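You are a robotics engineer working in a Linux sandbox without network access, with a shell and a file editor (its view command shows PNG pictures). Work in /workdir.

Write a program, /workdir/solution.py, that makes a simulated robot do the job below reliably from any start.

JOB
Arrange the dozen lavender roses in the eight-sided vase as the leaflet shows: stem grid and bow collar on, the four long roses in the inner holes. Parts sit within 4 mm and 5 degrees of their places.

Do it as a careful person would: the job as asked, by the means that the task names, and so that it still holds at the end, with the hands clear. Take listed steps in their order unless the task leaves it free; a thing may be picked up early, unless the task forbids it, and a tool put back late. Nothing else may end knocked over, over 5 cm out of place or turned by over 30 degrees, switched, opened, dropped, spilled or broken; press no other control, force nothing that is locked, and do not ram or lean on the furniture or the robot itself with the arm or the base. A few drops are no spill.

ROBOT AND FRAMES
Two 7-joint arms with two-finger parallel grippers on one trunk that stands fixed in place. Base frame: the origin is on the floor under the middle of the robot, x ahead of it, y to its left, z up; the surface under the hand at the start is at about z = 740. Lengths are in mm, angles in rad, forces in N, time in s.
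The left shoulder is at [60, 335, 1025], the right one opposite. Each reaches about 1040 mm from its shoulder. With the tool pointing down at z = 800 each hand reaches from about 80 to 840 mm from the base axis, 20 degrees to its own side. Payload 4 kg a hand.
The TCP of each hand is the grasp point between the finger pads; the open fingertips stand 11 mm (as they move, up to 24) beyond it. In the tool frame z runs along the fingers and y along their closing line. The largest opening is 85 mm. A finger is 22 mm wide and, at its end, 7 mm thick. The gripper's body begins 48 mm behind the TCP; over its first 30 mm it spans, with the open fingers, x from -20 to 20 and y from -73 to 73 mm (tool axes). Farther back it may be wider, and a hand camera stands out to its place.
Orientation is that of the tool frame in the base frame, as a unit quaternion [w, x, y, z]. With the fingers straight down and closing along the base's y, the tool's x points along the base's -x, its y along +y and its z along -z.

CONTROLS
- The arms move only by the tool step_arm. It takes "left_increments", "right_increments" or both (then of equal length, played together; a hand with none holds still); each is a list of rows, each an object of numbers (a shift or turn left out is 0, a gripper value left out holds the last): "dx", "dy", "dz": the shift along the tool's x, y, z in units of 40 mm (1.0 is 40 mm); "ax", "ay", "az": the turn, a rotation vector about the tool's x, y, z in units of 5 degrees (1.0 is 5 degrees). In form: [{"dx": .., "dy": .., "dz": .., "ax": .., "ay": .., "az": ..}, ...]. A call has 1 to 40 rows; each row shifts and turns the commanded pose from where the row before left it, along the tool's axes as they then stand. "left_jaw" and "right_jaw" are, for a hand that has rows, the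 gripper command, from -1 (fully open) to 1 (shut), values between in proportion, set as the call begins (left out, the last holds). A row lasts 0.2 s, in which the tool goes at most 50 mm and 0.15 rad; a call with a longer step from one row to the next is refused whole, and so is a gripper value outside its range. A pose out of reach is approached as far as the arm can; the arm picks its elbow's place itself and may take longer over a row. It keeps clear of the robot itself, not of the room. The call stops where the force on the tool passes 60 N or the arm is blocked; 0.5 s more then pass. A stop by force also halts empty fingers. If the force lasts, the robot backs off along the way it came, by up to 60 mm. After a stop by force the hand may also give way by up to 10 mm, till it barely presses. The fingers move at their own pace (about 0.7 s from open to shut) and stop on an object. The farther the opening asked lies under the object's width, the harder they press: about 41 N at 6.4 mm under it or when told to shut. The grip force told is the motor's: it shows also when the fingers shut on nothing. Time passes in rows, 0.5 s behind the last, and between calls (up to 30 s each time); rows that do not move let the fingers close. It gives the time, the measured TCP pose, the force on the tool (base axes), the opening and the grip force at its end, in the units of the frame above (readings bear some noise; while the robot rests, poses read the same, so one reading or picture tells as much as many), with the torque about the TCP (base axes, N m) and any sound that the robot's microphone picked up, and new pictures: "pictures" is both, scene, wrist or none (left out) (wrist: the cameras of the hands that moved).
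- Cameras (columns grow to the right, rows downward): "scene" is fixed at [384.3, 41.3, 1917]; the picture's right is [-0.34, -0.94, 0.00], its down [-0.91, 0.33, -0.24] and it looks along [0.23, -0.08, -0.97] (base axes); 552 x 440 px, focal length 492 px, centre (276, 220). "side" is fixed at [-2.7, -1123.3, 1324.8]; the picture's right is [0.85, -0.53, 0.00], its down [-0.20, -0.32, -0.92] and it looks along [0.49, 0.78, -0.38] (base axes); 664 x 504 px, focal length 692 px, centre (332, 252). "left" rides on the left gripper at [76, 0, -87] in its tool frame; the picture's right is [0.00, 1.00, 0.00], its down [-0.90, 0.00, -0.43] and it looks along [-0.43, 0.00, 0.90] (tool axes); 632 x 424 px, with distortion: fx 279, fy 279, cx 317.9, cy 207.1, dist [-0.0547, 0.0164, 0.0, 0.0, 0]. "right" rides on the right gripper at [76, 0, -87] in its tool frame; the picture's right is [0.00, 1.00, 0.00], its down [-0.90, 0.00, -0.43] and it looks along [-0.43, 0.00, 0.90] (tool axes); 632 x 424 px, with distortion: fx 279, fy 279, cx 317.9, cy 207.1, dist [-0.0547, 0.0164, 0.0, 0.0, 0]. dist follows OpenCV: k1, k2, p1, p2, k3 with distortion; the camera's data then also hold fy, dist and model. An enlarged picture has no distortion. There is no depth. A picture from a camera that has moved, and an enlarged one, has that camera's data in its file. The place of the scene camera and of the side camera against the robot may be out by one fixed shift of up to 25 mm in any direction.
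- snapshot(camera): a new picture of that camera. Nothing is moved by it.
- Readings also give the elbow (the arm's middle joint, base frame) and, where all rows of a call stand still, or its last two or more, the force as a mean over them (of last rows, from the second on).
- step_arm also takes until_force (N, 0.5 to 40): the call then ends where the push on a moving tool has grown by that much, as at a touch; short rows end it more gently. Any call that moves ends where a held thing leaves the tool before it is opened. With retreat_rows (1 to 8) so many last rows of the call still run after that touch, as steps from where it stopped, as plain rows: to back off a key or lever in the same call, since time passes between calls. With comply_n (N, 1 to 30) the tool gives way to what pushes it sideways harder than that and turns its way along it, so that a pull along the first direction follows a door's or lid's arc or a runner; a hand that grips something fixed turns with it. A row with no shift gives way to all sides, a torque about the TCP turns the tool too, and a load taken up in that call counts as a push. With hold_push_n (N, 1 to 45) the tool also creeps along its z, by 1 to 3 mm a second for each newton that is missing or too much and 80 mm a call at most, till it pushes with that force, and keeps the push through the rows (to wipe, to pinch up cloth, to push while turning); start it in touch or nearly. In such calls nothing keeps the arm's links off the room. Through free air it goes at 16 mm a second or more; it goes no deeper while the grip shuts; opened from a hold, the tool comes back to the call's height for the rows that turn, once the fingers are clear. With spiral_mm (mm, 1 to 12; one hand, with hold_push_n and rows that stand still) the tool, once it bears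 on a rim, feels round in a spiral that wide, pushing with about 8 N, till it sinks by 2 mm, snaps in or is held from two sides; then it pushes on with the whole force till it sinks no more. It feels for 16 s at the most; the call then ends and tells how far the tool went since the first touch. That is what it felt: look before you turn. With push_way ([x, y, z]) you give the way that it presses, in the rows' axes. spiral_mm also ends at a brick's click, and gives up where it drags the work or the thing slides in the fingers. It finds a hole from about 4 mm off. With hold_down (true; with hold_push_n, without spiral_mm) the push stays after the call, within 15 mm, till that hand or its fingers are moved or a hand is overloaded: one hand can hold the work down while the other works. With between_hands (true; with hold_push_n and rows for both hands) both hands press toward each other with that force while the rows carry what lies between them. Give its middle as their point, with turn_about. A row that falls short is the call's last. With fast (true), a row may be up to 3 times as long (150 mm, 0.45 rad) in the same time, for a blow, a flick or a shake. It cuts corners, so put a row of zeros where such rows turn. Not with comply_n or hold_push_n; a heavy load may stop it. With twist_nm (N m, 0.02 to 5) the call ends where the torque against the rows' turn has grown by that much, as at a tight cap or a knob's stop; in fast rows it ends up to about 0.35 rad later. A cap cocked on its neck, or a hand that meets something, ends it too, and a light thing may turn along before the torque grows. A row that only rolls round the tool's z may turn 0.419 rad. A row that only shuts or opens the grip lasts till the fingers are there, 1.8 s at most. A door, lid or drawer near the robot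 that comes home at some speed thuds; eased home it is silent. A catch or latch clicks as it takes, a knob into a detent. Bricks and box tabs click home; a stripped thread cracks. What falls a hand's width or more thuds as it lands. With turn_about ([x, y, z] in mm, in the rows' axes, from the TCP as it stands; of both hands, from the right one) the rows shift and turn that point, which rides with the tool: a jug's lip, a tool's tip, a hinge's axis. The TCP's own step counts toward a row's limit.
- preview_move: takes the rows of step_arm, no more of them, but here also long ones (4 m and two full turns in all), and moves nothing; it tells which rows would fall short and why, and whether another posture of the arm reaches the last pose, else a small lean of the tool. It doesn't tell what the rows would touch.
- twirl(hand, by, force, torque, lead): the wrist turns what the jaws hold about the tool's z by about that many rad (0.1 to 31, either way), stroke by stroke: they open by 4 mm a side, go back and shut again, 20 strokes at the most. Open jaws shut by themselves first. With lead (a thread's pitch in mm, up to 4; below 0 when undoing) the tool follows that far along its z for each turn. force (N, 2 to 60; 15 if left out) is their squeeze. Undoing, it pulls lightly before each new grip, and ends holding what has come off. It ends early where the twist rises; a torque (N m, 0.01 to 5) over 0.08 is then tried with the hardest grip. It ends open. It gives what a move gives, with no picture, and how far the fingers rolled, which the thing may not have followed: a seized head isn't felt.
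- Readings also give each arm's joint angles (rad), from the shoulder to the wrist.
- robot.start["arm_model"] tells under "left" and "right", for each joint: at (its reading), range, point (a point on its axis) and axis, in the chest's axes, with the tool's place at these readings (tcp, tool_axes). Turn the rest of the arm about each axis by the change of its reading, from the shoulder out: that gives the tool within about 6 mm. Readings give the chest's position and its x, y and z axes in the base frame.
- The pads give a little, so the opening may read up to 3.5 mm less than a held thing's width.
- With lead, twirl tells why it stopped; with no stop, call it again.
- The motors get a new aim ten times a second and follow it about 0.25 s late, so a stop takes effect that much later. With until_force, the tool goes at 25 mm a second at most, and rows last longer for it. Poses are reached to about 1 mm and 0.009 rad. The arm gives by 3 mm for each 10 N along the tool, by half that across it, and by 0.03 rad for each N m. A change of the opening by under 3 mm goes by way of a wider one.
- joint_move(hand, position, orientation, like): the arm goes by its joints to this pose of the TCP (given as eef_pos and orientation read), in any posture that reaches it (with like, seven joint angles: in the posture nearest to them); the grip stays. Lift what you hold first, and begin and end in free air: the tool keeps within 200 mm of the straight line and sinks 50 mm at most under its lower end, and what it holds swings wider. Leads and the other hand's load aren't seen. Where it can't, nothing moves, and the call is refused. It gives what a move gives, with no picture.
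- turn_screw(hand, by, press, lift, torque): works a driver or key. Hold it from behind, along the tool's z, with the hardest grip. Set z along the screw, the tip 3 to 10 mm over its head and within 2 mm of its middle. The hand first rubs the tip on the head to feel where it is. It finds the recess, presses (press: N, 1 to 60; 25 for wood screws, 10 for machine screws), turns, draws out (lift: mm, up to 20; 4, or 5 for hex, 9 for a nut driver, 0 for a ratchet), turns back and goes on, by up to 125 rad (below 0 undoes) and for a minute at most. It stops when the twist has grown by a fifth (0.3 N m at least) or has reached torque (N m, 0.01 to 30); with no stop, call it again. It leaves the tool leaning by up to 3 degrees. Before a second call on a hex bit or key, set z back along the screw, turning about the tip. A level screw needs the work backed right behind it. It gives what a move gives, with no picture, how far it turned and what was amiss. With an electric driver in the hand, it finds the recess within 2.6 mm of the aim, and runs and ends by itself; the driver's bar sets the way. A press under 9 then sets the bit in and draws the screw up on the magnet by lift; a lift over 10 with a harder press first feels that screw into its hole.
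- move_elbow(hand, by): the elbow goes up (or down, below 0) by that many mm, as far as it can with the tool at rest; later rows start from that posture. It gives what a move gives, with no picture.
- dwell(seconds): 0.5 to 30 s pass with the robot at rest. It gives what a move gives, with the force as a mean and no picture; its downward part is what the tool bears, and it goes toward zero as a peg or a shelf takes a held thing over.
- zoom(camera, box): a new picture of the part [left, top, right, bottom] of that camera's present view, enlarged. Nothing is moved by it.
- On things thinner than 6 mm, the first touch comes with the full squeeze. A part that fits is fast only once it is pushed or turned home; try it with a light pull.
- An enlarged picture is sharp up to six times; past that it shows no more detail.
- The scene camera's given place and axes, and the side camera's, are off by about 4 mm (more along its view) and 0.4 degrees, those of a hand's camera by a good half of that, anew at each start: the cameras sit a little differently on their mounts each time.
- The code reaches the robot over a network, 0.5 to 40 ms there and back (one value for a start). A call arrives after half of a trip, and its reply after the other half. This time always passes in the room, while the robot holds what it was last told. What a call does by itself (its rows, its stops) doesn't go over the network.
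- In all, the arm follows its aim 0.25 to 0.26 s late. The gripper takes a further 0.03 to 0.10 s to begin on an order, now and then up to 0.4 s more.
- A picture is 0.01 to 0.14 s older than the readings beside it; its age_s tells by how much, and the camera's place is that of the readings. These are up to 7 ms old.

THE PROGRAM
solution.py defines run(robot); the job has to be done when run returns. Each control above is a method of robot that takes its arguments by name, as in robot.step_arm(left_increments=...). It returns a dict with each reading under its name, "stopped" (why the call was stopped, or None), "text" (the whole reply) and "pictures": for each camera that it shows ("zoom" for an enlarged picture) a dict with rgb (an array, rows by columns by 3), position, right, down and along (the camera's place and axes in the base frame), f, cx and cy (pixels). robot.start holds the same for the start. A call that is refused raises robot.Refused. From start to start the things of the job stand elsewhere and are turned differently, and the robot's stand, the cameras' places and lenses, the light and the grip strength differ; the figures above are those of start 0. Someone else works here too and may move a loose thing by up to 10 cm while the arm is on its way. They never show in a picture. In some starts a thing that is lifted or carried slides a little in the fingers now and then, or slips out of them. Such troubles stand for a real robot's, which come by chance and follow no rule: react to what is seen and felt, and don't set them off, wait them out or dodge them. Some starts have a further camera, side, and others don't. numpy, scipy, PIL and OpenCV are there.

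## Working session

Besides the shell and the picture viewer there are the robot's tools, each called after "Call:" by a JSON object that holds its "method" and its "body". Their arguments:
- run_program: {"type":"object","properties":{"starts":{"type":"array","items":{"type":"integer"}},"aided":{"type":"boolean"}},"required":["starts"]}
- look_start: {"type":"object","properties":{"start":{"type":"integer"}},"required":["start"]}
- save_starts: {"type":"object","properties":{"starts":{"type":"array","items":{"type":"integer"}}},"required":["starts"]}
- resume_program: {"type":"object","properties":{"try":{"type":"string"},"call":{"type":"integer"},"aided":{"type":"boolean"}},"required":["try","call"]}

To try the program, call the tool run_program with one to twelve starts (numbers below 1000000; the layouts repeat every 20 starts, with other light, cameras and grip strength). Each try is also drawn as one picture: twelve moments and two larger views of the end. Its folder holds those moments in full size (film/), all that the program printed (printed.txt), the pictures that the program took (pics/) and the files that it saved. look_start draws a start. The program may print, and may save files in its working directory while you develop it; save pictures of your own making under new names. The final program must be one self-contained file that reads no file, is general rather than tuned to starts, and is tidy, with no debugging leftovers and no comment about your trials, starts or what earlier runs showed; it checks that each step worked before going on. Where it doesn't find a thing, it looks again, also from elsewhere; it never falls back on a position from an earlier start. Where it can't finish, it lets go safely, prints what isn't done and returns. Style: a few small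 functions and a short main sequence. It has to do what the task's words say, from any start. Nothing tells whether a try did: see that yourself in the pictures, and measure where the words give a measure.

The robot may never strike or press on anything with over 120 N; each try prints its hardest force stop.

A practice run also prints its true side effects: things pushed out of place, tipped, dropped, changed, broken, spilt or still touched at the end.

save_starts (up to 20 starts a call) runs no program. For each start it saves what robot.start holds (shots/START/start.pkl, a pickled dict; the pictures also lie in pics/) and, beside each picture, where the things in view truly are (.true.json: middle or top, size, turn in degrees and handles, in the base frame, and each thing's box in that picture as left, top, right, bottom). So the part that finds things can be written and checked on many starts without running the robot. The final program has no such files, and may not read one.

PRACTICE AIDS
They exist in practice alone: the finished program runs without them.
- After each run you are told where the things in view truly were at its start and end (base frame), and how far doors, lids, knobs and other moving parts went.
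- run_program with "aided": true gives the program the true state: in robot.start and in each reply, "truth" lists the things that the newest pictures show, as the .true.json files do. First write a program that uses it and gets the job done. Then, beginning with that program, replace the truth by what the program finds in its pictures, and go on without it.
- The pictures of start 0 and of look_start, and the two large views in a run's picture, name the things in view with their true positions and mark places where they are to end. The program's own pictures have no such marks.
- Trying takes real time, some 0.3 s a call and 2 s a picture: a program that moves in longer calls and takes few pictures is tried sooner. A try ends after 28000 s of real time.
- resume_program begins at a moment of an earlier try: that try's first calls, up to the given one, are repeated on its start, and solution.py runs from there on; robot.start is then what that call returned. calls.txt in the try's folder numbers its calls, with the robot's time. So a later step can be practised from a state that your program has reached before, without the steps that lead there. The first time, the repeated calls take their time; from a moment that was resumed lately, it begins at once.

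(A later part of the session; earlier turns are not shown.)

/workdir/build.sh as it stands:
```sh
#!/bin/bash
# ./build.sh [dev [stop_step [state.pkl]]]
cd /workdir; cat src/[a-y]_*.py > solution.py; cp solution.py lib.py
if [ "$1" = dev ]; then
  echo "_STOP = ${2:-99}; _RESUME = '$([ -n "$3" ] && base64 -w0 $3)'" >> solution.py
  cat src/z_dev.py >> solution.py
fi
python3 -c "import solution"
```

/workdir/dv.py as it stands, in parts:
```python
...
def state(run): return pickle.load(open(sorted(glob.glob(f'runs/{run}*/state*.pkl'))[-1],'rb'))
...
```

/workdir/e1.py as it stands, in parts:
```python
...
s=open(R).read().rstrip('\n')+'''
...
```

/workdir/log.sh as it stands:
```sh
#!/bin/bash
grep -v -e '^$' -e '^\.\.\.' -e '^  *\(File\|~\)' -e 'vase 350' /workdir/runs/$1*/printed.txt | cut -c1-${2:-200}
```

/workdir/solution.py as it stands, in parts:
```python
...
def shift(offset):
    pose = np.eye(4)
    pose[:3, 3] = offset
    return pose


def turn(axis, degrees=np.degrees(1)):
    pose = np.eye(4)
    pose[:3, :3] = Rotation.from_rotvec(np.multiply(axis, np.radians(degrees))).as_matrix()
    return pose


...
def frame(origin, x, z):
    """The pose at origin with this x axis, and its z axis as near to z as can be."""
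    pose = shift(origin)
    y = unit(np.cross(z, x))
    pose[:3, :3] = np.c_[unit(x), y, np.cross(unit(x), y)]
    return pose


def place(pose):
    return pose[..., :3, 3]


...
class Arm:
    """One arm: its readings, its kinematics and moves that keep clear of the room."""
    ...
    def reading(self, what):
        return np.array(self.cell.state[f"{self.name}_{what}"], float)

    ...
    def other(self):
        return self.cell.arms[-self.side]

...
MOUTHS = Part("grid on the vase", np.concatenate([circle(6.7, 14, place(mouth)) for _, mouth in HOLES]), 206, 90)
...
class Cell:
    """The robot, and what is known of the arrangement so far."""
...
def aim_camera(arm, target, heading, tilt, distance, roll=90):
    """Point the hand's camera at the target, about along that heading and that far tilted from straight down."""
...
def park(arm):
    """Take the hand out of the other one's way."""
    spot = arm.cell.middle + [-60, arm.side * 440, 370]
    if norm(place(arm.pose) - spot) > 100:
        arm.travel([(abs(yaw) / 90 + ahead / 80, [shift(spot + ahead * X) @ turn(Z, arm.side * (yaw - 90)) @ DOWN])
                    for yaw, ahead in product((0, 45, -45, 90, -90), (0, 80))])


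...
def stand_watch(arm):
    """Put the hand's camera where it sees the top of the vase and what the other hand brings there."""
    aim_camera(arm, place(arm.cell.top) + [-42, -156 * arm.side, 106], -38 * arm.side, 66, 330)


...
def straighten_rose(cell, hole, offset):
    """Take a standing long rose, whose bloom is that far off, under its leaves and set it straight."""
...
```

View /workdir/runs/030_start2/film.png

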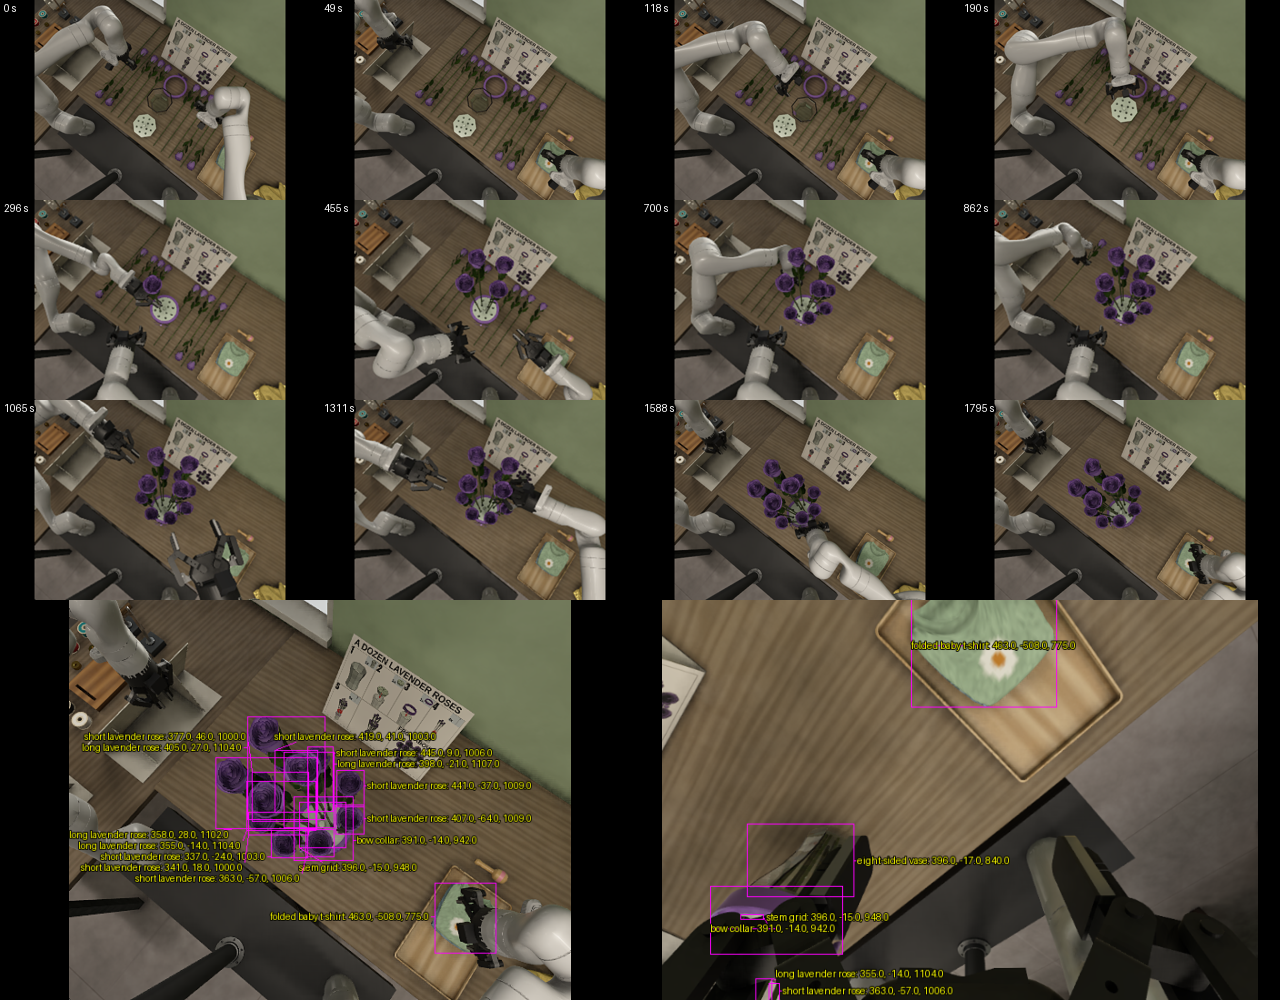

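```bash
cd /workdir && ./log.sh 030_start2 150 | sed -n '/step 15 /,$p' | grep -v -e 'glide touch False' -e '^dress' | sed 's/\[[-0-9., ]*\] \[[-0-9., ]*\]*$//' | head -125
```

```text
/workdir/runs/030_start2/printed.txt:===== 889/495 step 15 dress_roses () <[425.  -11.4 945.3] [22.3  0.   0. ]>
/workdir/runs/030_start2/printed.txt:890/497 see_part  grid on the vase -> (<[425.1 -11.4 945.2] [22.3  0.   0. ]> 0.72)
/workdir/runs/030_start2/printed.txt:909/506 bloom_offset  -> [2.6 7.8 0. ]
/workdir/runs/030_start2/printed.txt:909/506 bloom_offset  -> [-10.3  10.8   0. ]
/workdir/runs/030_start2/printed.txt:909/506 bloom_offset  -> [3.4 1.  0. ]
/workdir/runs/030_start2/printed.txt:909/506 bloom_offset  -> [ 5.5 -1.7  0. ]
/workdir/runs/030_start2/printed.txt:      DEV 511 step_arm left_jaw {0: (3.9, -0.2, 4)} 
/workdir/runs/030_start2/printed.txt:      DEV 512 step_arm until_force {0: (1.7, -0.0, 4), 3: (1.7, -0.0, 4)} 
/workdir/runs/030_start2/printed.txt:      DEV 513 step_arm left_jaw {0: (4.3, -1.1, 4)} 
/workdir/runs/030_start2/printed.txt:928/514 straighten_rose  0 -> None
/workdir/runs/030_start2/printed.txt:      DEV 519 step_arm left_jaw {1: (5.7, -4.9, 5)} 
/workdir/runs/030_start2/printed.txt:      DEV 520 step_arm until_force {'g': (424.0, -13.0, -67.0), 0: (3.7, -2.4, 4), 1: (1.8, -3.2, 4), 3: (3.9, -0
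/workdir/runs/030_start2/printed.txt:    944/520 glide touch True [ 377.3   20.4 1276. ] left [-2.7  2.5  0.4] F [-0.7  0.2  3.7] w 6.2
/workdir/runs/030_start2/printed.txt:      DEV 521 step_arm left_jaw {1: (4.1, -3.4, 5)} 
/workdir/runs/030_start2/printed.txt:946/522 straighten_rose  1 -> None
/workdir/runs/030_start2/printed.txt:      TRUE long (413,-45,1109 y83 t3)
/workdir/runs/030_start2/printed.txt:946/522 !!!!! SETBACK a long rose stood askew
/workdir/runs/030_start2/printed.txt:dress roses: a long rose stood askew
/workdir/runs/030_start2/printed.txt:955/526 see_part  grid on the vase -> (<[425.4 -12.5 945.1] [22.4  0.   0. ]> 0.71)
/workdir/runs/030_start2/printed.txt:967/532 bloom_offset  -> [4.7 6.5 0. ]
/workdir/runs/030_start2/printed.txt:967/532 bloom_offset  -> [-10.5   7.6   0. ]
/workdir/runs/030_start2/printed.txt:967/532 bloom_offset  -> [ 4.9 -1.1  0. ]
/workdir/runs/030_start2/printed.txt:967/532 bloom_offset  -> [ 7.5 -3.3  0. ]
/workdir/runs/030_start2/printed.txt:      DEV 537 step_arm left_jaw {0: (3.3, -1.5, 4)} 
/workdir/runs/030_start2/printed.txt:      DEV 538 step_arm until_force {0: (0.7, -0.4, 4), 1: (3.7, -2.4, 5), 3: (3.0, -0.6, 4), 2: (0.9, 1.9, 4)} [4
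/workdir/runs/030_start2/printed.txt:      DEV 539 step_arm left_jaw {0: (5.2, -0.8, 5)} 
/workdir/runs/030_start2/printed.txt:985/540 straighten_rose  0 -> None
/workdir/runs/030_start2/printed.txt:      TRUE long (390,3,1108 y-91 t5)
/workdir/runs/030_start2/printed.txt:      DEV 546 step_arm until_force {'g': (425.0, -14.0, -67.0), 0: (4.1, -3.4, 5), 1: (-0.2, -0.7, 4), 3: (5.6, -
/workdir/runs/030_start2/printed.txt:    1002/546 glide touch True [ 377.7   16.9 1276.6] left [-1.1  0.9  1.1] F [0.1 0.3 1.6] w 6.6
/workdir/runs/030_start2/printed.txt:      DEV 547 step_arm left_jaw {1: (2.0, -0.9, 4)} 
/workdir/runs/030_start2/printed.txt:1005/548 straighten_rose  1 -> None
/workdir/runs/030_start2/printed.txt:      TRUE stem (425,-14,938 y-67 t0) long (460,-29,1108 y111 t5)
/workdir/runs/030_start2/printed.txt:      DEV 553 step_arm until_force {'g': (424.0, -13.0, -67.0), 0: (4.3, -1.1, 5), 1: (3.3, -1.5, 4), 3: (1.1, -1
/workdir/runs/030_start2/printed.txt:      DEV 554 step_arm right_jaw {3: (5.0, -3.0, 5), 2: (1.5, 3.2, 4)} 
/workdir/runs/030_start2/printed.txt:1022/555 straighten_rose  3 -> None
/workdir/runs/030_start2/printed.txt:1022/555 !!!!! SETBACK a long rose stood askew
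/workdir/runs/030_start2/printed.txt:dress roses: a long rose stood askew
/workdir/runs/030_start2/printed.txt:1036/561 see_part  grid on the vase -> (<[425.3 -13.  945.3] [22.7  0.   0. ]> 0.73)
/workdir/runs/030_start2/printed.txt:1048/567 bloom_offset  -> [ 4.6 10.8  0. ]
/workdir/runs/030_start2/printed.txt:1048/567 bloom_offset  -> [-9.3  4.9  0. ]
/workdir/runs/030_start2/printed.txt:1048/567 bloom_offset  -> [ 5.1 -2.4  0. ]
/workdir/runs/030_start2/printed.txt:1048/567 bloom_offset  -> [  9.8 -10.    0. ]
/workdir/runs/030_start2/printed.txt:      DEV 572 step_arm until_force {0: (1.1, -1.3, 4)} 
/workdir/runs/030_start2/printed.txt:      DEV 573 step_arm left_jaw {0: (4.3, -1.1, 5)} 
/workdir/runs/030_start2/printed.txt:1065/574 straighten_rose  0 -> None
/workdir/runs/030_start2/printed.txt:      DEV 578 step_arm left_jaw {1: (3.3, -1.5, 5)} 
/workdir/runs/030_start2/printed.txt:      DEV 579 step_arm until_force {'g': (425.0, -14.0, -67.0), 0: (3.7, -2.4, 5), 1: (-1.1, -1.1, 3), 3: (5.9, -
/workdir/runs/030_start2/printed.txt:      DEV 580 step_arm left_jaw {1: (3.7, -2.4, 5)} 
/workdir/runs/030_start2/printed.txt:1081/581 straighten_rose  1 -> None
/workdir/runs/030_start2/printed.txt:      DEV 587 step_arm until_force {'g': (424.0, -13.0, -67.0), 0: (5.2, -0.8, 5), 1: (5.0, -3.0, 5), 3: (1.1, -1
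/workdir/runs/030_start2/printed.txt:    1098/587 glide touch True [ 469.5  -44.2 1276.5] left [ 0.4 -1.7  0.8] F [ 0.5 -1.1  0.9] w 6.4
/workdir/runs/030_start2/printed.txt:      DEV 588 step_arm right_jaw {3: (2.0, -0.9, 4)} 
/workdir/runs/030_start2/printed.txt:1101/589 straighten_rose  3 -> None
/workdir/runs/030_start2/printed.txt:1101/589 !!!!! SETBACK a long rose stood askew
/workdir/runs/030_start2/printed.txt:dress roses: a long rose stood askew
/workdir/runs/030_start2/printed.txt:1119/596 see_part  grid on the vase -> (<[425.4 -12.5 945. ] [22.9  0.   0. ]> 0.73)
/workdir/runs/030_start2/printed.txt:1130/602 bloom_offset  -> [ 2.7 11.7  0. ]
/workdir/runs/030_start2/printed.txt:1130/602 bloom_offset  -> [-12.3   8.1   0. ]
/workdir/runs/030_start2/printed.txt:1130/602 bloom_offset  -> [ 5.2 -1.6  0. ]
/workdir/runs/030_start2/printed.txt:1130/602 bloom_offset  -> [ 4.3 -4.9  0. ]
/workdir/runs/030_start2/printed.txt:      DEV 607 step_arm until_force {'g': (424.0, -14.0, -67.0), 0: (-0.2, -0.7, 4), 1: (4.3, -1.1, 5), 3: (3.5, -
/workdir/runs/030_start2/printed.txt:      DEV 608 step_arm left_jaw {0: (4.3, -1.1, 5)} 
/workdir/runs/030_start2/printed.txt:1147/609 straighten_rose  0 -> None
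/workdir/runs/030_start2/printed.txt:      TRUE long (457,-31,1109 y111 t4) long (413,-48,1109 y83 t4)
/workdir/runs/030_start2/printed.txt:      DEV 613 step_arm left_jaw {1: (3.9, -0.2, 5)} 
/workdir/runs/030_start2/printed.txt:      DEV 614 step_arm until_force {0: (3.7, -2.4, 5), 1: (-0.6, 0.2, 3)} 
/workdir/runs/030_start2/printed.txt:      DEV 615 step_arm left_jaw {0: (3.3, -1.5, 5), 1: (4.3, -1.1, 5)} 
/workdir/runs/030_start2/printed.txt:1164/616 straighten_rose  1 -> None
/workdir/runs/030_start2/printed.txt:      TRUE short(483,-14,1007 y-110 t9)
/workdir/runs/030_start2/printed.txt:1164/616 !!!!! SETBACK a long rose stood askew
/workdir/runs/030_start2/printed.txt:dress roses: a long rose stood askew
/workdir/runs/030_start2/printed.txt:1171/619 see_part  grid on the vase -> (<[425.6 -14.  945.2] [22.5  0.   0. ]> 0.71)
/workdir/runs/030_start2/printed.txt:1183/626 bloom_offset  -> [ 3.4 11.8  0. ]
/workdir/runs/030_start2/printed.txt:1183/626 bloom_offset  -> [-13.1   6.3   0. ]
/workdir/runs/030_start2/printed.txt:1183/626 bloom_offset  -> [ 4.7 -5.3  0. ]
/workdir/runs/030_start2/printed.txt:1183/626 bloom_offset  -> [  3.6 -10.9   0. ]
/workdir/runs/030_start2/printed.txt:      DEV 632 step_arm until_force {0: (0.2, -1.7, 4)} 
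/workdir/runs/030_start2/printed.txt:      DEV 633 step_arm left_jaw {0: (2.4, -1.9, 4)} 
/workdir/runs/030_start2/printed.txt:1202/634 straighten_rose  0 -> None
/workdir/runs/030_start2/printed.txt:      DEV 639 step_arm left_jaw {1: (3.9, -0.2, 5)} 
/workdir/runs/030_start2/printed.txt:      DEV 640 step_arm until_force {1: (1.7, -0.0, 4), 2: (2.4, 3.5, 4)} 
/workdir/runs/030_start2/printed.txt:    1219/640 glide touch True [ 374.2   17.3 1277.2] left [-4.7  2.8  1.6] F [0.  0.8 2.3] w 6.6
/workdir/runs/030_start2/printed.txt:      DEV 641 step_arm left_jaw {1: (3.0, -0.6, 4)} 
/workdir/runs/030_start2/printed.txt:1222/642 straighten_rose  1 -> None
/workdir/runs/030_start2/printed.txt:      DEV 646 step_arm right_jaw {3: (4.4, -4.3, 5)} 
/workdir/runs/030_start2/printed.txt:      DEV 647 step_arm until_force {'g': (424.0, -13.0, -67.0), 0: (4.8, 0.2, 5), 1: (5.0, -3.0, 5), 3: (1.5, -2.
/workdir/runs/030_start2/printed.txt:    1238/647 glide touch True [ 467.8  -48.1 1275.4] left [ 0.1 -3.9  0.8] F [ 0.6 -0.4  1.1] w 6.2
/workdir/runs/030_start2/printed.txt:      DEV 648 step_arm right_jaw {3: (2.8, -2.8, 4)} 
/workdir/runs/030_start2/printed.txt:1240/649 straighten_rose  3 -> None
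/workdir/runs/030_start2/printed.txt:1240/649 !!!!! SETBACK a long rose stood askew
/workdir/runs/030_start2/printed.txt:dress roses: a long rose stood askew
/workdir/runs/030_start2/printed.txt:1252/654 see_part  grid on the vase -> (<[425.1 -12.5 945.1] [23.  0.  0.]> 0.73)
/workdir/runs/030_start2/printed.txt:1263/660 bloom_offset  -> [ 1.7 11.9  0. ]
/workdir/runs/030_start2/printed.txt:1263/660 bloom_offset  -> [-12.    7.5   0. ]
/workdir/runs/030_start2/printed.txt:1263/660 bloom_offset  -> [ 4.5 -2.4  0. ]
/workdir/runs/030_start2/printed.txt:1263/660 bloom_offset  -> [ 5.5 -9.3  0. ]
/workdir/runs/030_start2/printed.txt:      DEV 665 step_arm until_force {'g': (424.0, -14.0, -67.0), 0: (-0.2, -0.7, 4), 1: (4.3, -1.1, 5), 3: (3.5, -
/workdir/runs/030_start2/printed.txt:    1279/665 glide touch True [ 443.3   43.3 1274.5] left [0.1 1.7 0.3] F [-0.9 -0.4  1.1] w 6.4
/workdir/runs/030_start2/printed.txt:      DEV 666 step_arm left_jaw {0: (4.3, -1.1, 5)} 
/workdir/runs/030_start2/printed.txt:1282/667 straighten_rose  0 -> None
/workdir/runs/030_start2/printed.txt:      DEV 672 step_arm until_force {0: (3.7, -2.4, 5), 1: (0.7, -0.4, 4), 3: (4.8, -5.2, 5), 2: (3.4, 3.9, 4)} [3
/workdir/runs/030_start2/printed.txt:    1295/672 glide touch True [ 378.8   18.4 1277.3] left [-2.5  1.6  1.6] F [-1.   1.   0.9] w 6.6
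/workdir/runs/030_start2/printed.txt:      DEV 673 step_arm left_jaw {1: (2.0, -0.9, 4)} 
/workdir/runs/030_start2/printed.txt:1298/674 straighten_rose  1 -> None
/workdir/runs/030_start2/printed.txt:      DEV 679 step_arm until_force {0: (4.3, -1.1, 5), 1: (3.3, -1.5, 4), 3: (1.5, -2.2, 4), 2: (2.8, 2.6, 4)} [3
/workdir/runs/030_start2/printed.txt:      DEV 680 step_arm right_jaw {3: (4.1, -3.4, 5)} 
/workdir/runs/030_start2/printed.txt:1316/681 straighten_rose  3 -> None
/workdir/runs/030_start2/printed.txt:1316/681 !!!!! SETBACK a long rose stood askew
/workdir/runs/030_start2/printed.txt:dress roses: a long rose stood askew
/workdir/runs/030_start2/printed.txt:      DEV 684 joint_move orientation {'g': (396.0, -15.0, -96.0), 0: (-21.9, -6.0, 7)} 
/workdir/runs/030_start2/printed.txt:1358/687 see_part  grid on the vase -> (<[404.  -12.1 943.2] [-5.6  0.   0. ]> 0.25)
/workdir/runs/030_start2/printed.txt:      TRUE eight(396,-17,840 y-96 t0) stem (396,-15,948 y-96 t8) bow c(391,-13,943 y-94 t8) long (414,31,1103 y-1
/workdir/runs/030_start2/printed.txt:1371/693 see_part  grid on the vase -> (<[383.6  23.6 927.3] [-1.1  0.   0. ]> 0.35)
/workdir/runs/030_start2/printed.txt:1371/694 match_part  grid on the vase 450 -> (0.15 <[486.2   3.8 946. ] [48.  0.  0.]>)
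/workdir/runs/030_start2/printed.txt:1371/695 match_part  grid on the vase 450 -> (0.27 <[400.2  -2.2 946. ] [84.  0.  0.]>)
/workdir/runs/030_start2/printed.txt:1375/697 see_part  grid on the vase -> (<[408.2   8.9 930.2] [87.2  0.   0. ]> 0.35)
/workdir/runs/030_start2/printed.txt:1398/701 match_part  grid on the vase 450 -> (0.13 <[896.2 -10.2 946. ] [36.  0.  0.]>)
/workdir/runs/030_start2/printed.txt:1403/703 match_part  grid on the vase 450 -> (0.28 <[392.2  -6.2 946. ] [84.  0.  0.]>)
/workdir/runs/030_start2/printed.txt:1411/706 see_part  grid on the vase -> (<[406.3   2.4 939.8] [90.1  0.   0. ]> 0.36)
/workdir/runs/030_start2/printed.txt:1411/706 !!!!! SETBACK the grid on the vase is not to be found
/workdir/runs/030_start2/printed.txt:dress roses: the grid on the vase is not to be found
/workdir/runs/030_start2/printed.txt:1426/709 see_part  grid on the vase -> (<[408.2  -9.9 941.6] [-3.7  0.   0. ]> 0.27)
/workdir/runs/030_start2/printed.txt:      DEV 711 joint_move orientation {'g': (397.0, -15.0, -95.0), 0: (-20.5, -5.8, 7)} 
/workdir/runs/030_start2/printed.txt:1430/712 see_part  grid on the vase -> (<[401.7  -6.4 947.7] [1.8 0.  0. ]> 0.30)
```

```bash
cd /workdir && sed -i 's|^grep -v|grep -h -v|; s|\$1\*/printed|$1/printed|' log.sh; sed -n '678,690p' runs/030_start2/calls.txt | cut -c1-300; python3 - <<'E'
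import glob,collections
H=collections.Counter()
for d in sorted(glob.glob('/workdir/runs/0[23]*/calls.txt')):
    t0=0;o=[]
    for l in open(d):
        w=l.split()
        try: t=float(w[1])
        except: continue
        if w[3]=='joint_move':
            H[int(t-t0)]+=1
            if t-t0>11: o.append(f'{w[0]}:{t-t0:.0f}')
        t0=t
    if o: print(d.split('/')[3],*o)
print(sorted(H.items()))
E
ls runs/030_start2/pics | awk -F_ '$1>670 && $1<700' | grep png
```

```text
678 1312.1 s step_arm
679 1313.4 s step_arm
680 1314.4 s step_arm
681 1316.3 s step_arm
682 1320.3 s joint_move
683 1341.8 s joint_move
684 1353.2 s joint_move
685 1356.5 s joint_move
686 1357.8 s step_arm
687 1357.8 s zoom
688 1361.4 s joint_move
689 1364.3 s joint_move
690 1367.3 s joint_move
030_start2 683:22 684:11 698:18 707:13 715:20 742:25 748:15 760:18 766:17 782:21 795:18
[(0, 29), (1, 475), (2, 1401), (3, 1130), (4, 264), (5, 66), (6, 31), (7, 21), (8, 14), (9, 4), (11, 1), (12, 1), (15, 1), (16, 1), (17, 1), (18, 2), (20, 2), (21, 1), (24, 1)]
675_zoom.png
678_zoom.png
683_zoom.png
```

```bash
cd /workdir
./build.sh; cat >> solution.py <<'E'

def run(robot):
    np.set_printoptions(precision=2, suppress=True, linewidth=200)
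    cell = Cell(robot)
    print('range', cell.arms[1].low, cell.arms[1].high)
    seed = int(abs(robot.start['left_eef_pos'][0]) * 10)
    class Spy:
        Refused = robot.Refused
        def __getattr__(s, n): return getattr(robot, n)
        def joint_move(s, **k):
            arm = cell.arms[1 if k['hand'] == 'left' else -1]; q0 = arm.reading('joint angles'); s.n += 1
            try: o = robot.joint_move(**k)
            except robot.Refused as e:
                print('REF', k['hand'], list(q0), [round(v, 3) for v in k['like']], list(arm.other.reading('joint angles')), e); raise
            q = np.array(o[k['hand'] + '_joint angles'])
            print('HOP', k['hand'], list(q0), [round(v, 3) for v in k['like']], list(arm.other.reading('joint angles')), list(q), round(o['time'] - cell.state['time'], 1))
            return o
    cell.robot = Spy(); cell.robot.n = 0
    cell.top = shift([425, -12, 945.3]) @ turn(Z, 22.5); cell.crown = MOUTHS
    for a in cell.arms.values(): park(a); a.random = np.random.default_rng(seed)
    cell.planted = set(range(12))
    Arm.glide = lambda *a, **k: True
    Arm.jaws = lambda *a: 0
    cell.setbacks = 6
    while cell.state['time'] < 700:
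        with suppress(Setback, robot.Refused):
            stand_watch(cell.arms[-1])
            for arm in cell.arms.values():
                aim_camera(arm, place(cell.top) + 487 * Z, -55 * arm.side, 50, 290, roll=-90)
            for hole in (1, 3): straighten_rose(cell, hole, np.zeros(3))
            stand_watch(cell.arms[-1])
            straighten_rose(cell, 3, np.zeros(3))
    print('\n' * 2600)
E
python3 -c "import solution"; for s in 4 3; do ./log.sh 030_start$s 150 | sed -n '/step 15 /,$p' | grep -e bloom_off | awk '{$1=$2=$3="";printf "%s%s",$0,(NR%4?"":"\n")}'; done; for s in 2 21 3 4; do ./log.sh 030_start$s 150 | grep -A2 ' take ' | grep see_held | sed 's/.*-> //' | tr -d '<>' | awk '{printf "%s; ",$0}' | tr -s ' '; echo; done
```

```text
   [-2.2 1.2 0. ]   [-6. -7.1 0. ]   [ 5.4 -2.1 0. ]   [3.9 0.9 0. ]
   [-2.8 1.1 0. ]   [-2.4 -2. 0. ]   [ 5.1 -2.5 0. ]   [3.9 0.9 0. ]
   [3.9 5.9 0. ]   [-8.6 -3.9 0. ]   [-16.3 7.7 0. ]   [3.7 2.6 0. ]
   [ 4.1 12.5 0. ]   [-15.2 1.3 0. ]   [1.1 1.3 0. ]   [5.4 2.2 0. ]
   [ 0.1 10.2 0. ]   [-9.4 -0.3 0. ]   [0. 0. 0.]   [ 4.1 -0.9 0. ]
   [ 1.6 14.2 0. ]   [-8.2 3.6 0. ]   [0.4 0.4 0. ]   [4.3 0.5 0. ]
   [-1.6 6.8 0. ]   [-7.9 1.4 0. ]   [ 0.7 -1.4 0. ]   [3.3 0.8 0. ]
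[-394.8 -0. 10. ] [ 0. -0.4 180. ]; [-388.7 0. 13.5] [ 0. -0.1 180. ]; [-397.3 0. 14.1] [ 0. 0.5 180. ]; [-393. -0. 11.2] [ 0. -0.2 180. ]; [-298.9 0. 16.6] [ 0. 0.9 180. ]; [-302.1 0. 12.8] [ 0. 0. 180.]; [-312.5 -0. 13.8] [ 0. -0. 180.]; [-436.8 -0. 16.9] [ 0. -0.1 180. ]; [-310.7 0. 10.8] [ 0. -0.6 180. ]; [-298.7 0. 12. ] [ 0. -0.1 180. ]; [-300.7 0. 11.6] [ 0. -0.3 180. ]; [-300.5 0. 10.2] [ 0. -0.3 180. ]; 
[-399.2 0. 15.2] [ 0. 0.2 180. ]; [-396.8 0. 15.8] [ 0. 0.2 180. ]; [-394.8 -0. 14.6] [ 0. 0.6 180. ]; [-396.4 0. 11.7] [ 0. 0.3 180. ]; [-300.9 0. 8.6] [ 0. 0.1 180. ]; [-307.7 0. 13.1] [ 0. -0.2 180. ]; [-297.2 0. 9.3] [ 0. -0.2 180. ]; [-424.9 0. 13.9] [ 0. -0.2 180. ]; [-299.2 -0. 14.7] [ 0. 0.4 180. ]; [-300.8 0. 11.6] [ 0. -0.6 180. ]; [-425. 0. 13.3] [ 0. -0.8 180. ]; [-304. 0. 10.1] [ 0. -0.5 180. ]; 
[-380.6 0. -50.1] [ 0. -9.9 180. ]; [-383.2 0. 11.4] [ 0. -0.1 180. ]; [-452. 0. 11.6] [ 0. 0.1 180. ]; [-382.7 0. 9.3] [ 0. 0. 180.]; [-383.5 0. 8.3] [ 0. -0.3 180. ]; [-300.8 0. 7.5] [ 0. -0.1 180. ]; [-435.8 0. 13. ] [ 0. 0.4 180. ]; [-299.8 -0. 12.3] [ 0. 0.4 180. ]; [-435.9 0. 16.7] [ 0. 0.2 180. ]; [-307. 0. 15.8] [ 0. 0.6 180. ]; [-436. 0. 11.3] [ 0. -0.1 180. ]; [-303. 0. 12.2] [ 0. -0. 180.]; [-435.8 0. 19.5] [ 0. 0.2 180. ]; 
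[-392.6 0. 10.8] [ 0. -0.1 180. ]; [-389.4 0. 15.7] [ 0. -0.2 180. ]; [-385.8 0. 7.6] [ 0. -0.4 180. ]; [-385.4 0. 10.1] [ 0. -0. 180.]; [-306.8 0. 13.8] [ 0. 0.4 180. ]; [-435.5 0. 10.4] [ 0. 0.3 180. ]; [-300.4 0. 10.8] [ 0. 0.3 180. ]; [-436.8 0. 18.5] [ 0. 0.4 180. ]; [-298.7 0. 12. ] [ 0. 0.2 180. ]; [-435.8 0. 10.7] [ 0. -0.2 180. ]; [-298.1 0. 12.1] [ 0. 0.1 180. ]; [-435.9 -0. 18.4] [ 0. 0.2 180. ]; 
```

Call:
{"method": "run_program", "body": {"starts": [2,5,7,13], "aided": true}}

```text
start 2: the program ran to its end; ended at 739 s after 257 calls; force stops 0; side effects: none; picture: runs/031_start2/film.png
truly, at the start (base frame, mm): eight-sided vase middle [450.0, 40.0, 840.0], turned -68.0 degrees; stem grid middle [292.0, 40.0, 774.0], turned -68.0 degrees; bow collar middle [630.0, 40.0, 755.0], turned 90.0 degrees; long lavender rose middle [596.0, 412.0, 754.0], turned 180.0 degrees; long lavender rose middle [596.0, 323.0, 754.0], turned 180.0 degrees; long lavender rose middle [596.0, -243.0, 754.0], turned 180.0 degrees; long lavender rose middle [595.0, -332.0, 754.0], turned 180.0 degrees; short lavender rose middle [474.0, 368.0, 754.0], turned 0.0 degrees; short lavender rose middle [474.0, 278.0, 754.0], turned 0.0 degrees; short lavender rose middle [474.0, 218.0, 754.0], turned 0.0 degrees; short lavender rose middle [474.0, 158.0, 754.0], turned 0.0 degrees; short lavender rose middle [474.0, -78.0, 754.0], turned 0.0 degrees; short lavender rose middle [474.0, -138.0, 754.0], turned 0.0 degrees; short lavender rose middle [474.0, -198.0, 754.0], turned 0.0 degrees; short lavender rose middle [474.0, -288.0, 754.0], turned 0.0 degrees; folded baby t-shirt middle [463.0, -508.0, 775.0], turned -90.0 degrees
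truly, at the end (base frame, mm): eight-sided vase middle [450.0, 40.0, 840.0], turned -68.0 degrees; stem grid middle [292.0, 40.0, 774.0], turned -68.0 degrees; bow collar middle [630.0, 40.0, 755.0], turned 90.0 degrees; long lavender rose middle [596.0, 412.0, 754.0], turned 180.0 degrees; long lavender rose middle [596.0, 323.0, 754.0], turned 180.0 degrees; long lavender rose middle [596.0, -243.0, 754.0], turned 180.0 degrees; long lavender rose middle [595.0, -332.0, 754.0], turned 180.0 degrees; short lavender rose middle [474.0, 368.0, 754.0], turned 0.0 degrees; short lavender rose middle [474.0, 278.0, 754.0], turned 0.0 degrees; short lavender rose middle [474.0, 218.0, 754.0], turned 0.0 degrees; short lavender rose middle [474.0, 158.0, 754.0], turned 0.0 degrees; short lavender rose middle [474.0, -78.0, 754.0], turned 0.0 degrees; short lavender rose middle [474.0, -138.0, 754.0], turned 0.0 degrees; short lavender rose middle [474.0, -198.0, 754.0], turned 0.0 degrees; short lavender rose middle [474.0, -288.0, 754.0], turned 0.0 degrees

start 5: the program ran to its end; ended at 737 s after 254 calls; force stops 0; side effects: none; picture: runs/031_start5/film.png
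truly, at the start (base frame, mm): eight-sided vase middle [450.0, 40.0, 840.0], turned -67.0 degrees; stem grid middle [292.0, 40.0, 774.0], turned -67.0 degrees; bow collar middle [630.0, 40.0, 755.0], turned 90.0 degrees; long lavender rose middle [596.0, 412.0, 754.0], turned 180.0 degrees; long lavender rose middle [596.0, 323.0, 754.0], turned 180.0 degrees; long lavender rose middle [596.0, -243.0, 754.0], turned 180.0 degrees; long lavender rose middle [596.0, -332.0, 754.0], turned 180.0 degrees; short lavender rose middle [474.0, 368.0, 754.0], turned 0.0 degrees; short lavender rose middle [474.0, 278.0, 754.0], turned 0.0 degrees; short lavender rose middle [474.0, 218.0, 754.0], turned 0.0 degrees; short lavender rose middle [474.0, 158.0, 754.0], turned 0.0 degrees; short lavender rose middle [474.0, -78.0, 754.0], turned 0.0 degrees; short lavender rose middle [474.0, -138.0, 754.0], turned 0.0 degrees; short lavender rose middle [474.0, -198.0, 754.0], turned 0.0 degrees; short lavender rose middle [474.0, -288.0, 754.0], turned 0.0 degrees
truly, at the end (base frame, mm): eight-sided vase middle [450.0, 40.0, 840.0], turned -67.0 degrees; stem grid middle [292.0, 40.0, 774.0], turned -67.0 degrees; bow collar middle [630.0, 40.0, 755.0], turned 90.0 degrees; long lavender rose middle [596.0, 412.0, 754.0], turned 180.0 degrees; long lavender rose middle [596.0, 323.0, 754.0], turned 180.0 degrees; long lavender rose middle [596.0, -243.0, 754.0], turned 180.0 degrees; long lavender rose middle [596.0, -332.0, 754.0], turned 180.0 degrees; short lavender rose middle [474.0, 368.0, 754.0], turned 0.0 degrees; short lavender rose middle [474.0, 278.0, 754.0], turned 0.0 degrees; short lavender rose middle [474.0, 218.0, 754.0], turned 0.0 degrees; short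 lavender rose middle [474.0, 158.0, 754.0], turned 0.0 degrees; short lavender rose middle [474.0, -78.0, 754.0], turned 0.0 degrees; short lavender rose middle [474.0, -138.0, 754.0], turned 0.0 degrees; short lavender rose middle [474.0, -198.0, 754.0], turned 0.0 degrees; short lavender rose middle [474.0, -288.0, 754.0], turned 0.0 degrees

start 7: the program ran to its end; ended at 741 s after 222 calls; force stops 0; side effects: none; picture: runs/031_start7/film.png
truly, at the start (base frame, mm): eight-sided vase middle [450.0, 40.0, 840.0], turned -68.0 degrees; stem grid middle [292.0, 40.0, 774.0], turned -68.0 degrees; bow collar middle [630.0, 40.0, 755.0], turned 90.0 degrees; long lavender rose middle [596.0, 412.0, 754.0], turned 180.0 degrees; long lavender rose middle [596.0, 323.0, 754.0], turned 180.0 degrees; long lavender rose middle [596.0, -243.0, 754.0], turned 180.0 degrees; long lavender rose middle [595.0, -332.0, 754.0], turned 180.0 degrees; short lavender rose middle [474.0, 368.0, 754.0], turned 0.0 degrees; short lavender rose middle [474.0, 278.0, 754.0], turned 0.0 degrees; short lavender rose middle [474.0, 218.0, 754.0], turned 0.0 degrees; short lavender rose middle [474.0, 158.0, 754.0], turned 0.0 degrees; short lavender rose middle [474.0, -78.0, 754.0], turned 0.0 degrees; short lavender rose middle [474.0, -138.0, 754.0], turned 0.0 degrees; short lavender rose middle [474.0, -198.0, 754.0], turned 0.0 degrees; short lavender rose middle [474.0, -288.0, 754.0], turned 0.0 degrees; folded baby t-shirt middle [463.0, -508.0, 775.0], turned -90.0 degrees
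truly, at the end (base frame, mm): eight-sided vase middle [450.0, 40.0, 840.0], turned -68.0 degrees; stem grid middle [292.0, 40.0, 774.0], turned -68.0 degrees; bow collar middle [630.0, 40.0, 755.0], turned 90.0 degrees; long lavender rose middle [596.0, 412.0, 754.0], turned 180.0 degrees; long lavender rose middle [596.0, 323.0, 754.0], turned 180.0 degrees; long lavender rose middle [596.0, -243.0, 754.0], turned 180.0 degrees; long lavender rose middle [595.0, -332.0, 754.0], turned 180.0 degrees; short lavender rose middle [474.0, 368.0, 754.0], turned 0.0 degrees; short lavender rose middle [474.0, 278.0, 754.0], turned 0.0 degrees; short lavender rose middle [474.0, 218.0, 754.0], turned 0.0 degrees; short lavender rose middle [474.0, 158.0, 754.0], turned 0.0 degrees; short lavender rose middle [474.0, -78.0, 754.0], turned 0.0 degrees; short lavender rose middle [474.0, -138.0, 754.0], turned 0.0 degrees; short lavender rose middle [474.0, -198.0, 754.0], turned 0.0 degrees; short lavender rose middle [474.0, -288.0, 754.0], turned 0.0 degrees

start 13: the program ran to its end; ended at 744 s after 228 calls; force stops 0; side effects: none; picture: runs/031_start13/film.png
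truly, at the start (base frame, mm): eight-sided vase middle [450.0, 40.0, 840.0], turned -68.0 degrees; stem grid middle [292.0, 40.0, 774.0], turned -68.0 degrees; bow collar middle [630.0, 40.0, 755.0], turned 90.0 degrees; long lavender rose middle [596.0, 412.0, 754.0], turned 180.0 degrees; long lavender rose middle [596.0, 323.0, 754.0], turned 180.0 degrees; long lavender rose middle [596.0, -243.0, 754.0], turned 180.0 degrees; long lavender rose middle [595.0, -332.0, 754.0], turned 180.0 degrees; short lavender rose middle [474.0, 368.0, 754.0], turned 0.0 degrees; short lavender rose middle [474.0, 278.0, 754.0], turned 0.0 degrees; short lavender rose middle [474.0, 218.0, 754.0], turned 0.0 degrees; short lavender rose middle [474.0, 158.0, 754.0], turned 0.0 degrees; short lavender rose middle [474.0, -78.0, 754.0], turned 0.0 degrees; short lavender rose middle [474.0, -138.0, 754.0], turned 0.0 degrees; short lavender rose middle [474.0, -198.0, 754.0], turned 0.0 degrees; short lavender rose middle [474.0, -288.0, 754.0], turned 0.0 degrees
truly, at the end (base frame, mm): eight-sided vase middle [450.0, 40.0, 840.0], turned -68.0 degrees; stem grid middle [292.0, 40.0, 774.0], turned -68.0 degrees; bow collar middle [630.0, 40.0, 755.0], turned 90.0 degrees; long lavender rose middle [596.0, 412.0, 754.0], turned 180.0 degrees; long lavender rose middle [596.0, 323.0, 754.0], turned 180.0 degrees; long lavender rose middle [596.0, -243.0, 754.0], turned 180.0 degrees; long lavender rose middle [595.0, -332.0, 754.0], turned 180.0 degrees; short lavender rose middle [474.0, 368.0, 754.0], turned 0.0 degrees; short lavender rose middle [474.0, 278.0, 754.0], turned 0.0 degrees; short lavender rose middle [474.0, 218.0, 754.0], turned 0.0 degrees; short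 lavender rose middle [474.0, 158.0, 754.0], turned 0.0 degrees; short lavender rose middle [474.0, -78.0, 754.0], turned 0.0 degrees; short lavender rose middle [474.0, -138.0, 754.0], turned 0.0 degrees; short lavender rose middle [474.0, -198.0, 754.0], turned 0.0 degrees; short lavender rose middle [474.0, -288.0, 754.0], turned 0.0 degrees
```

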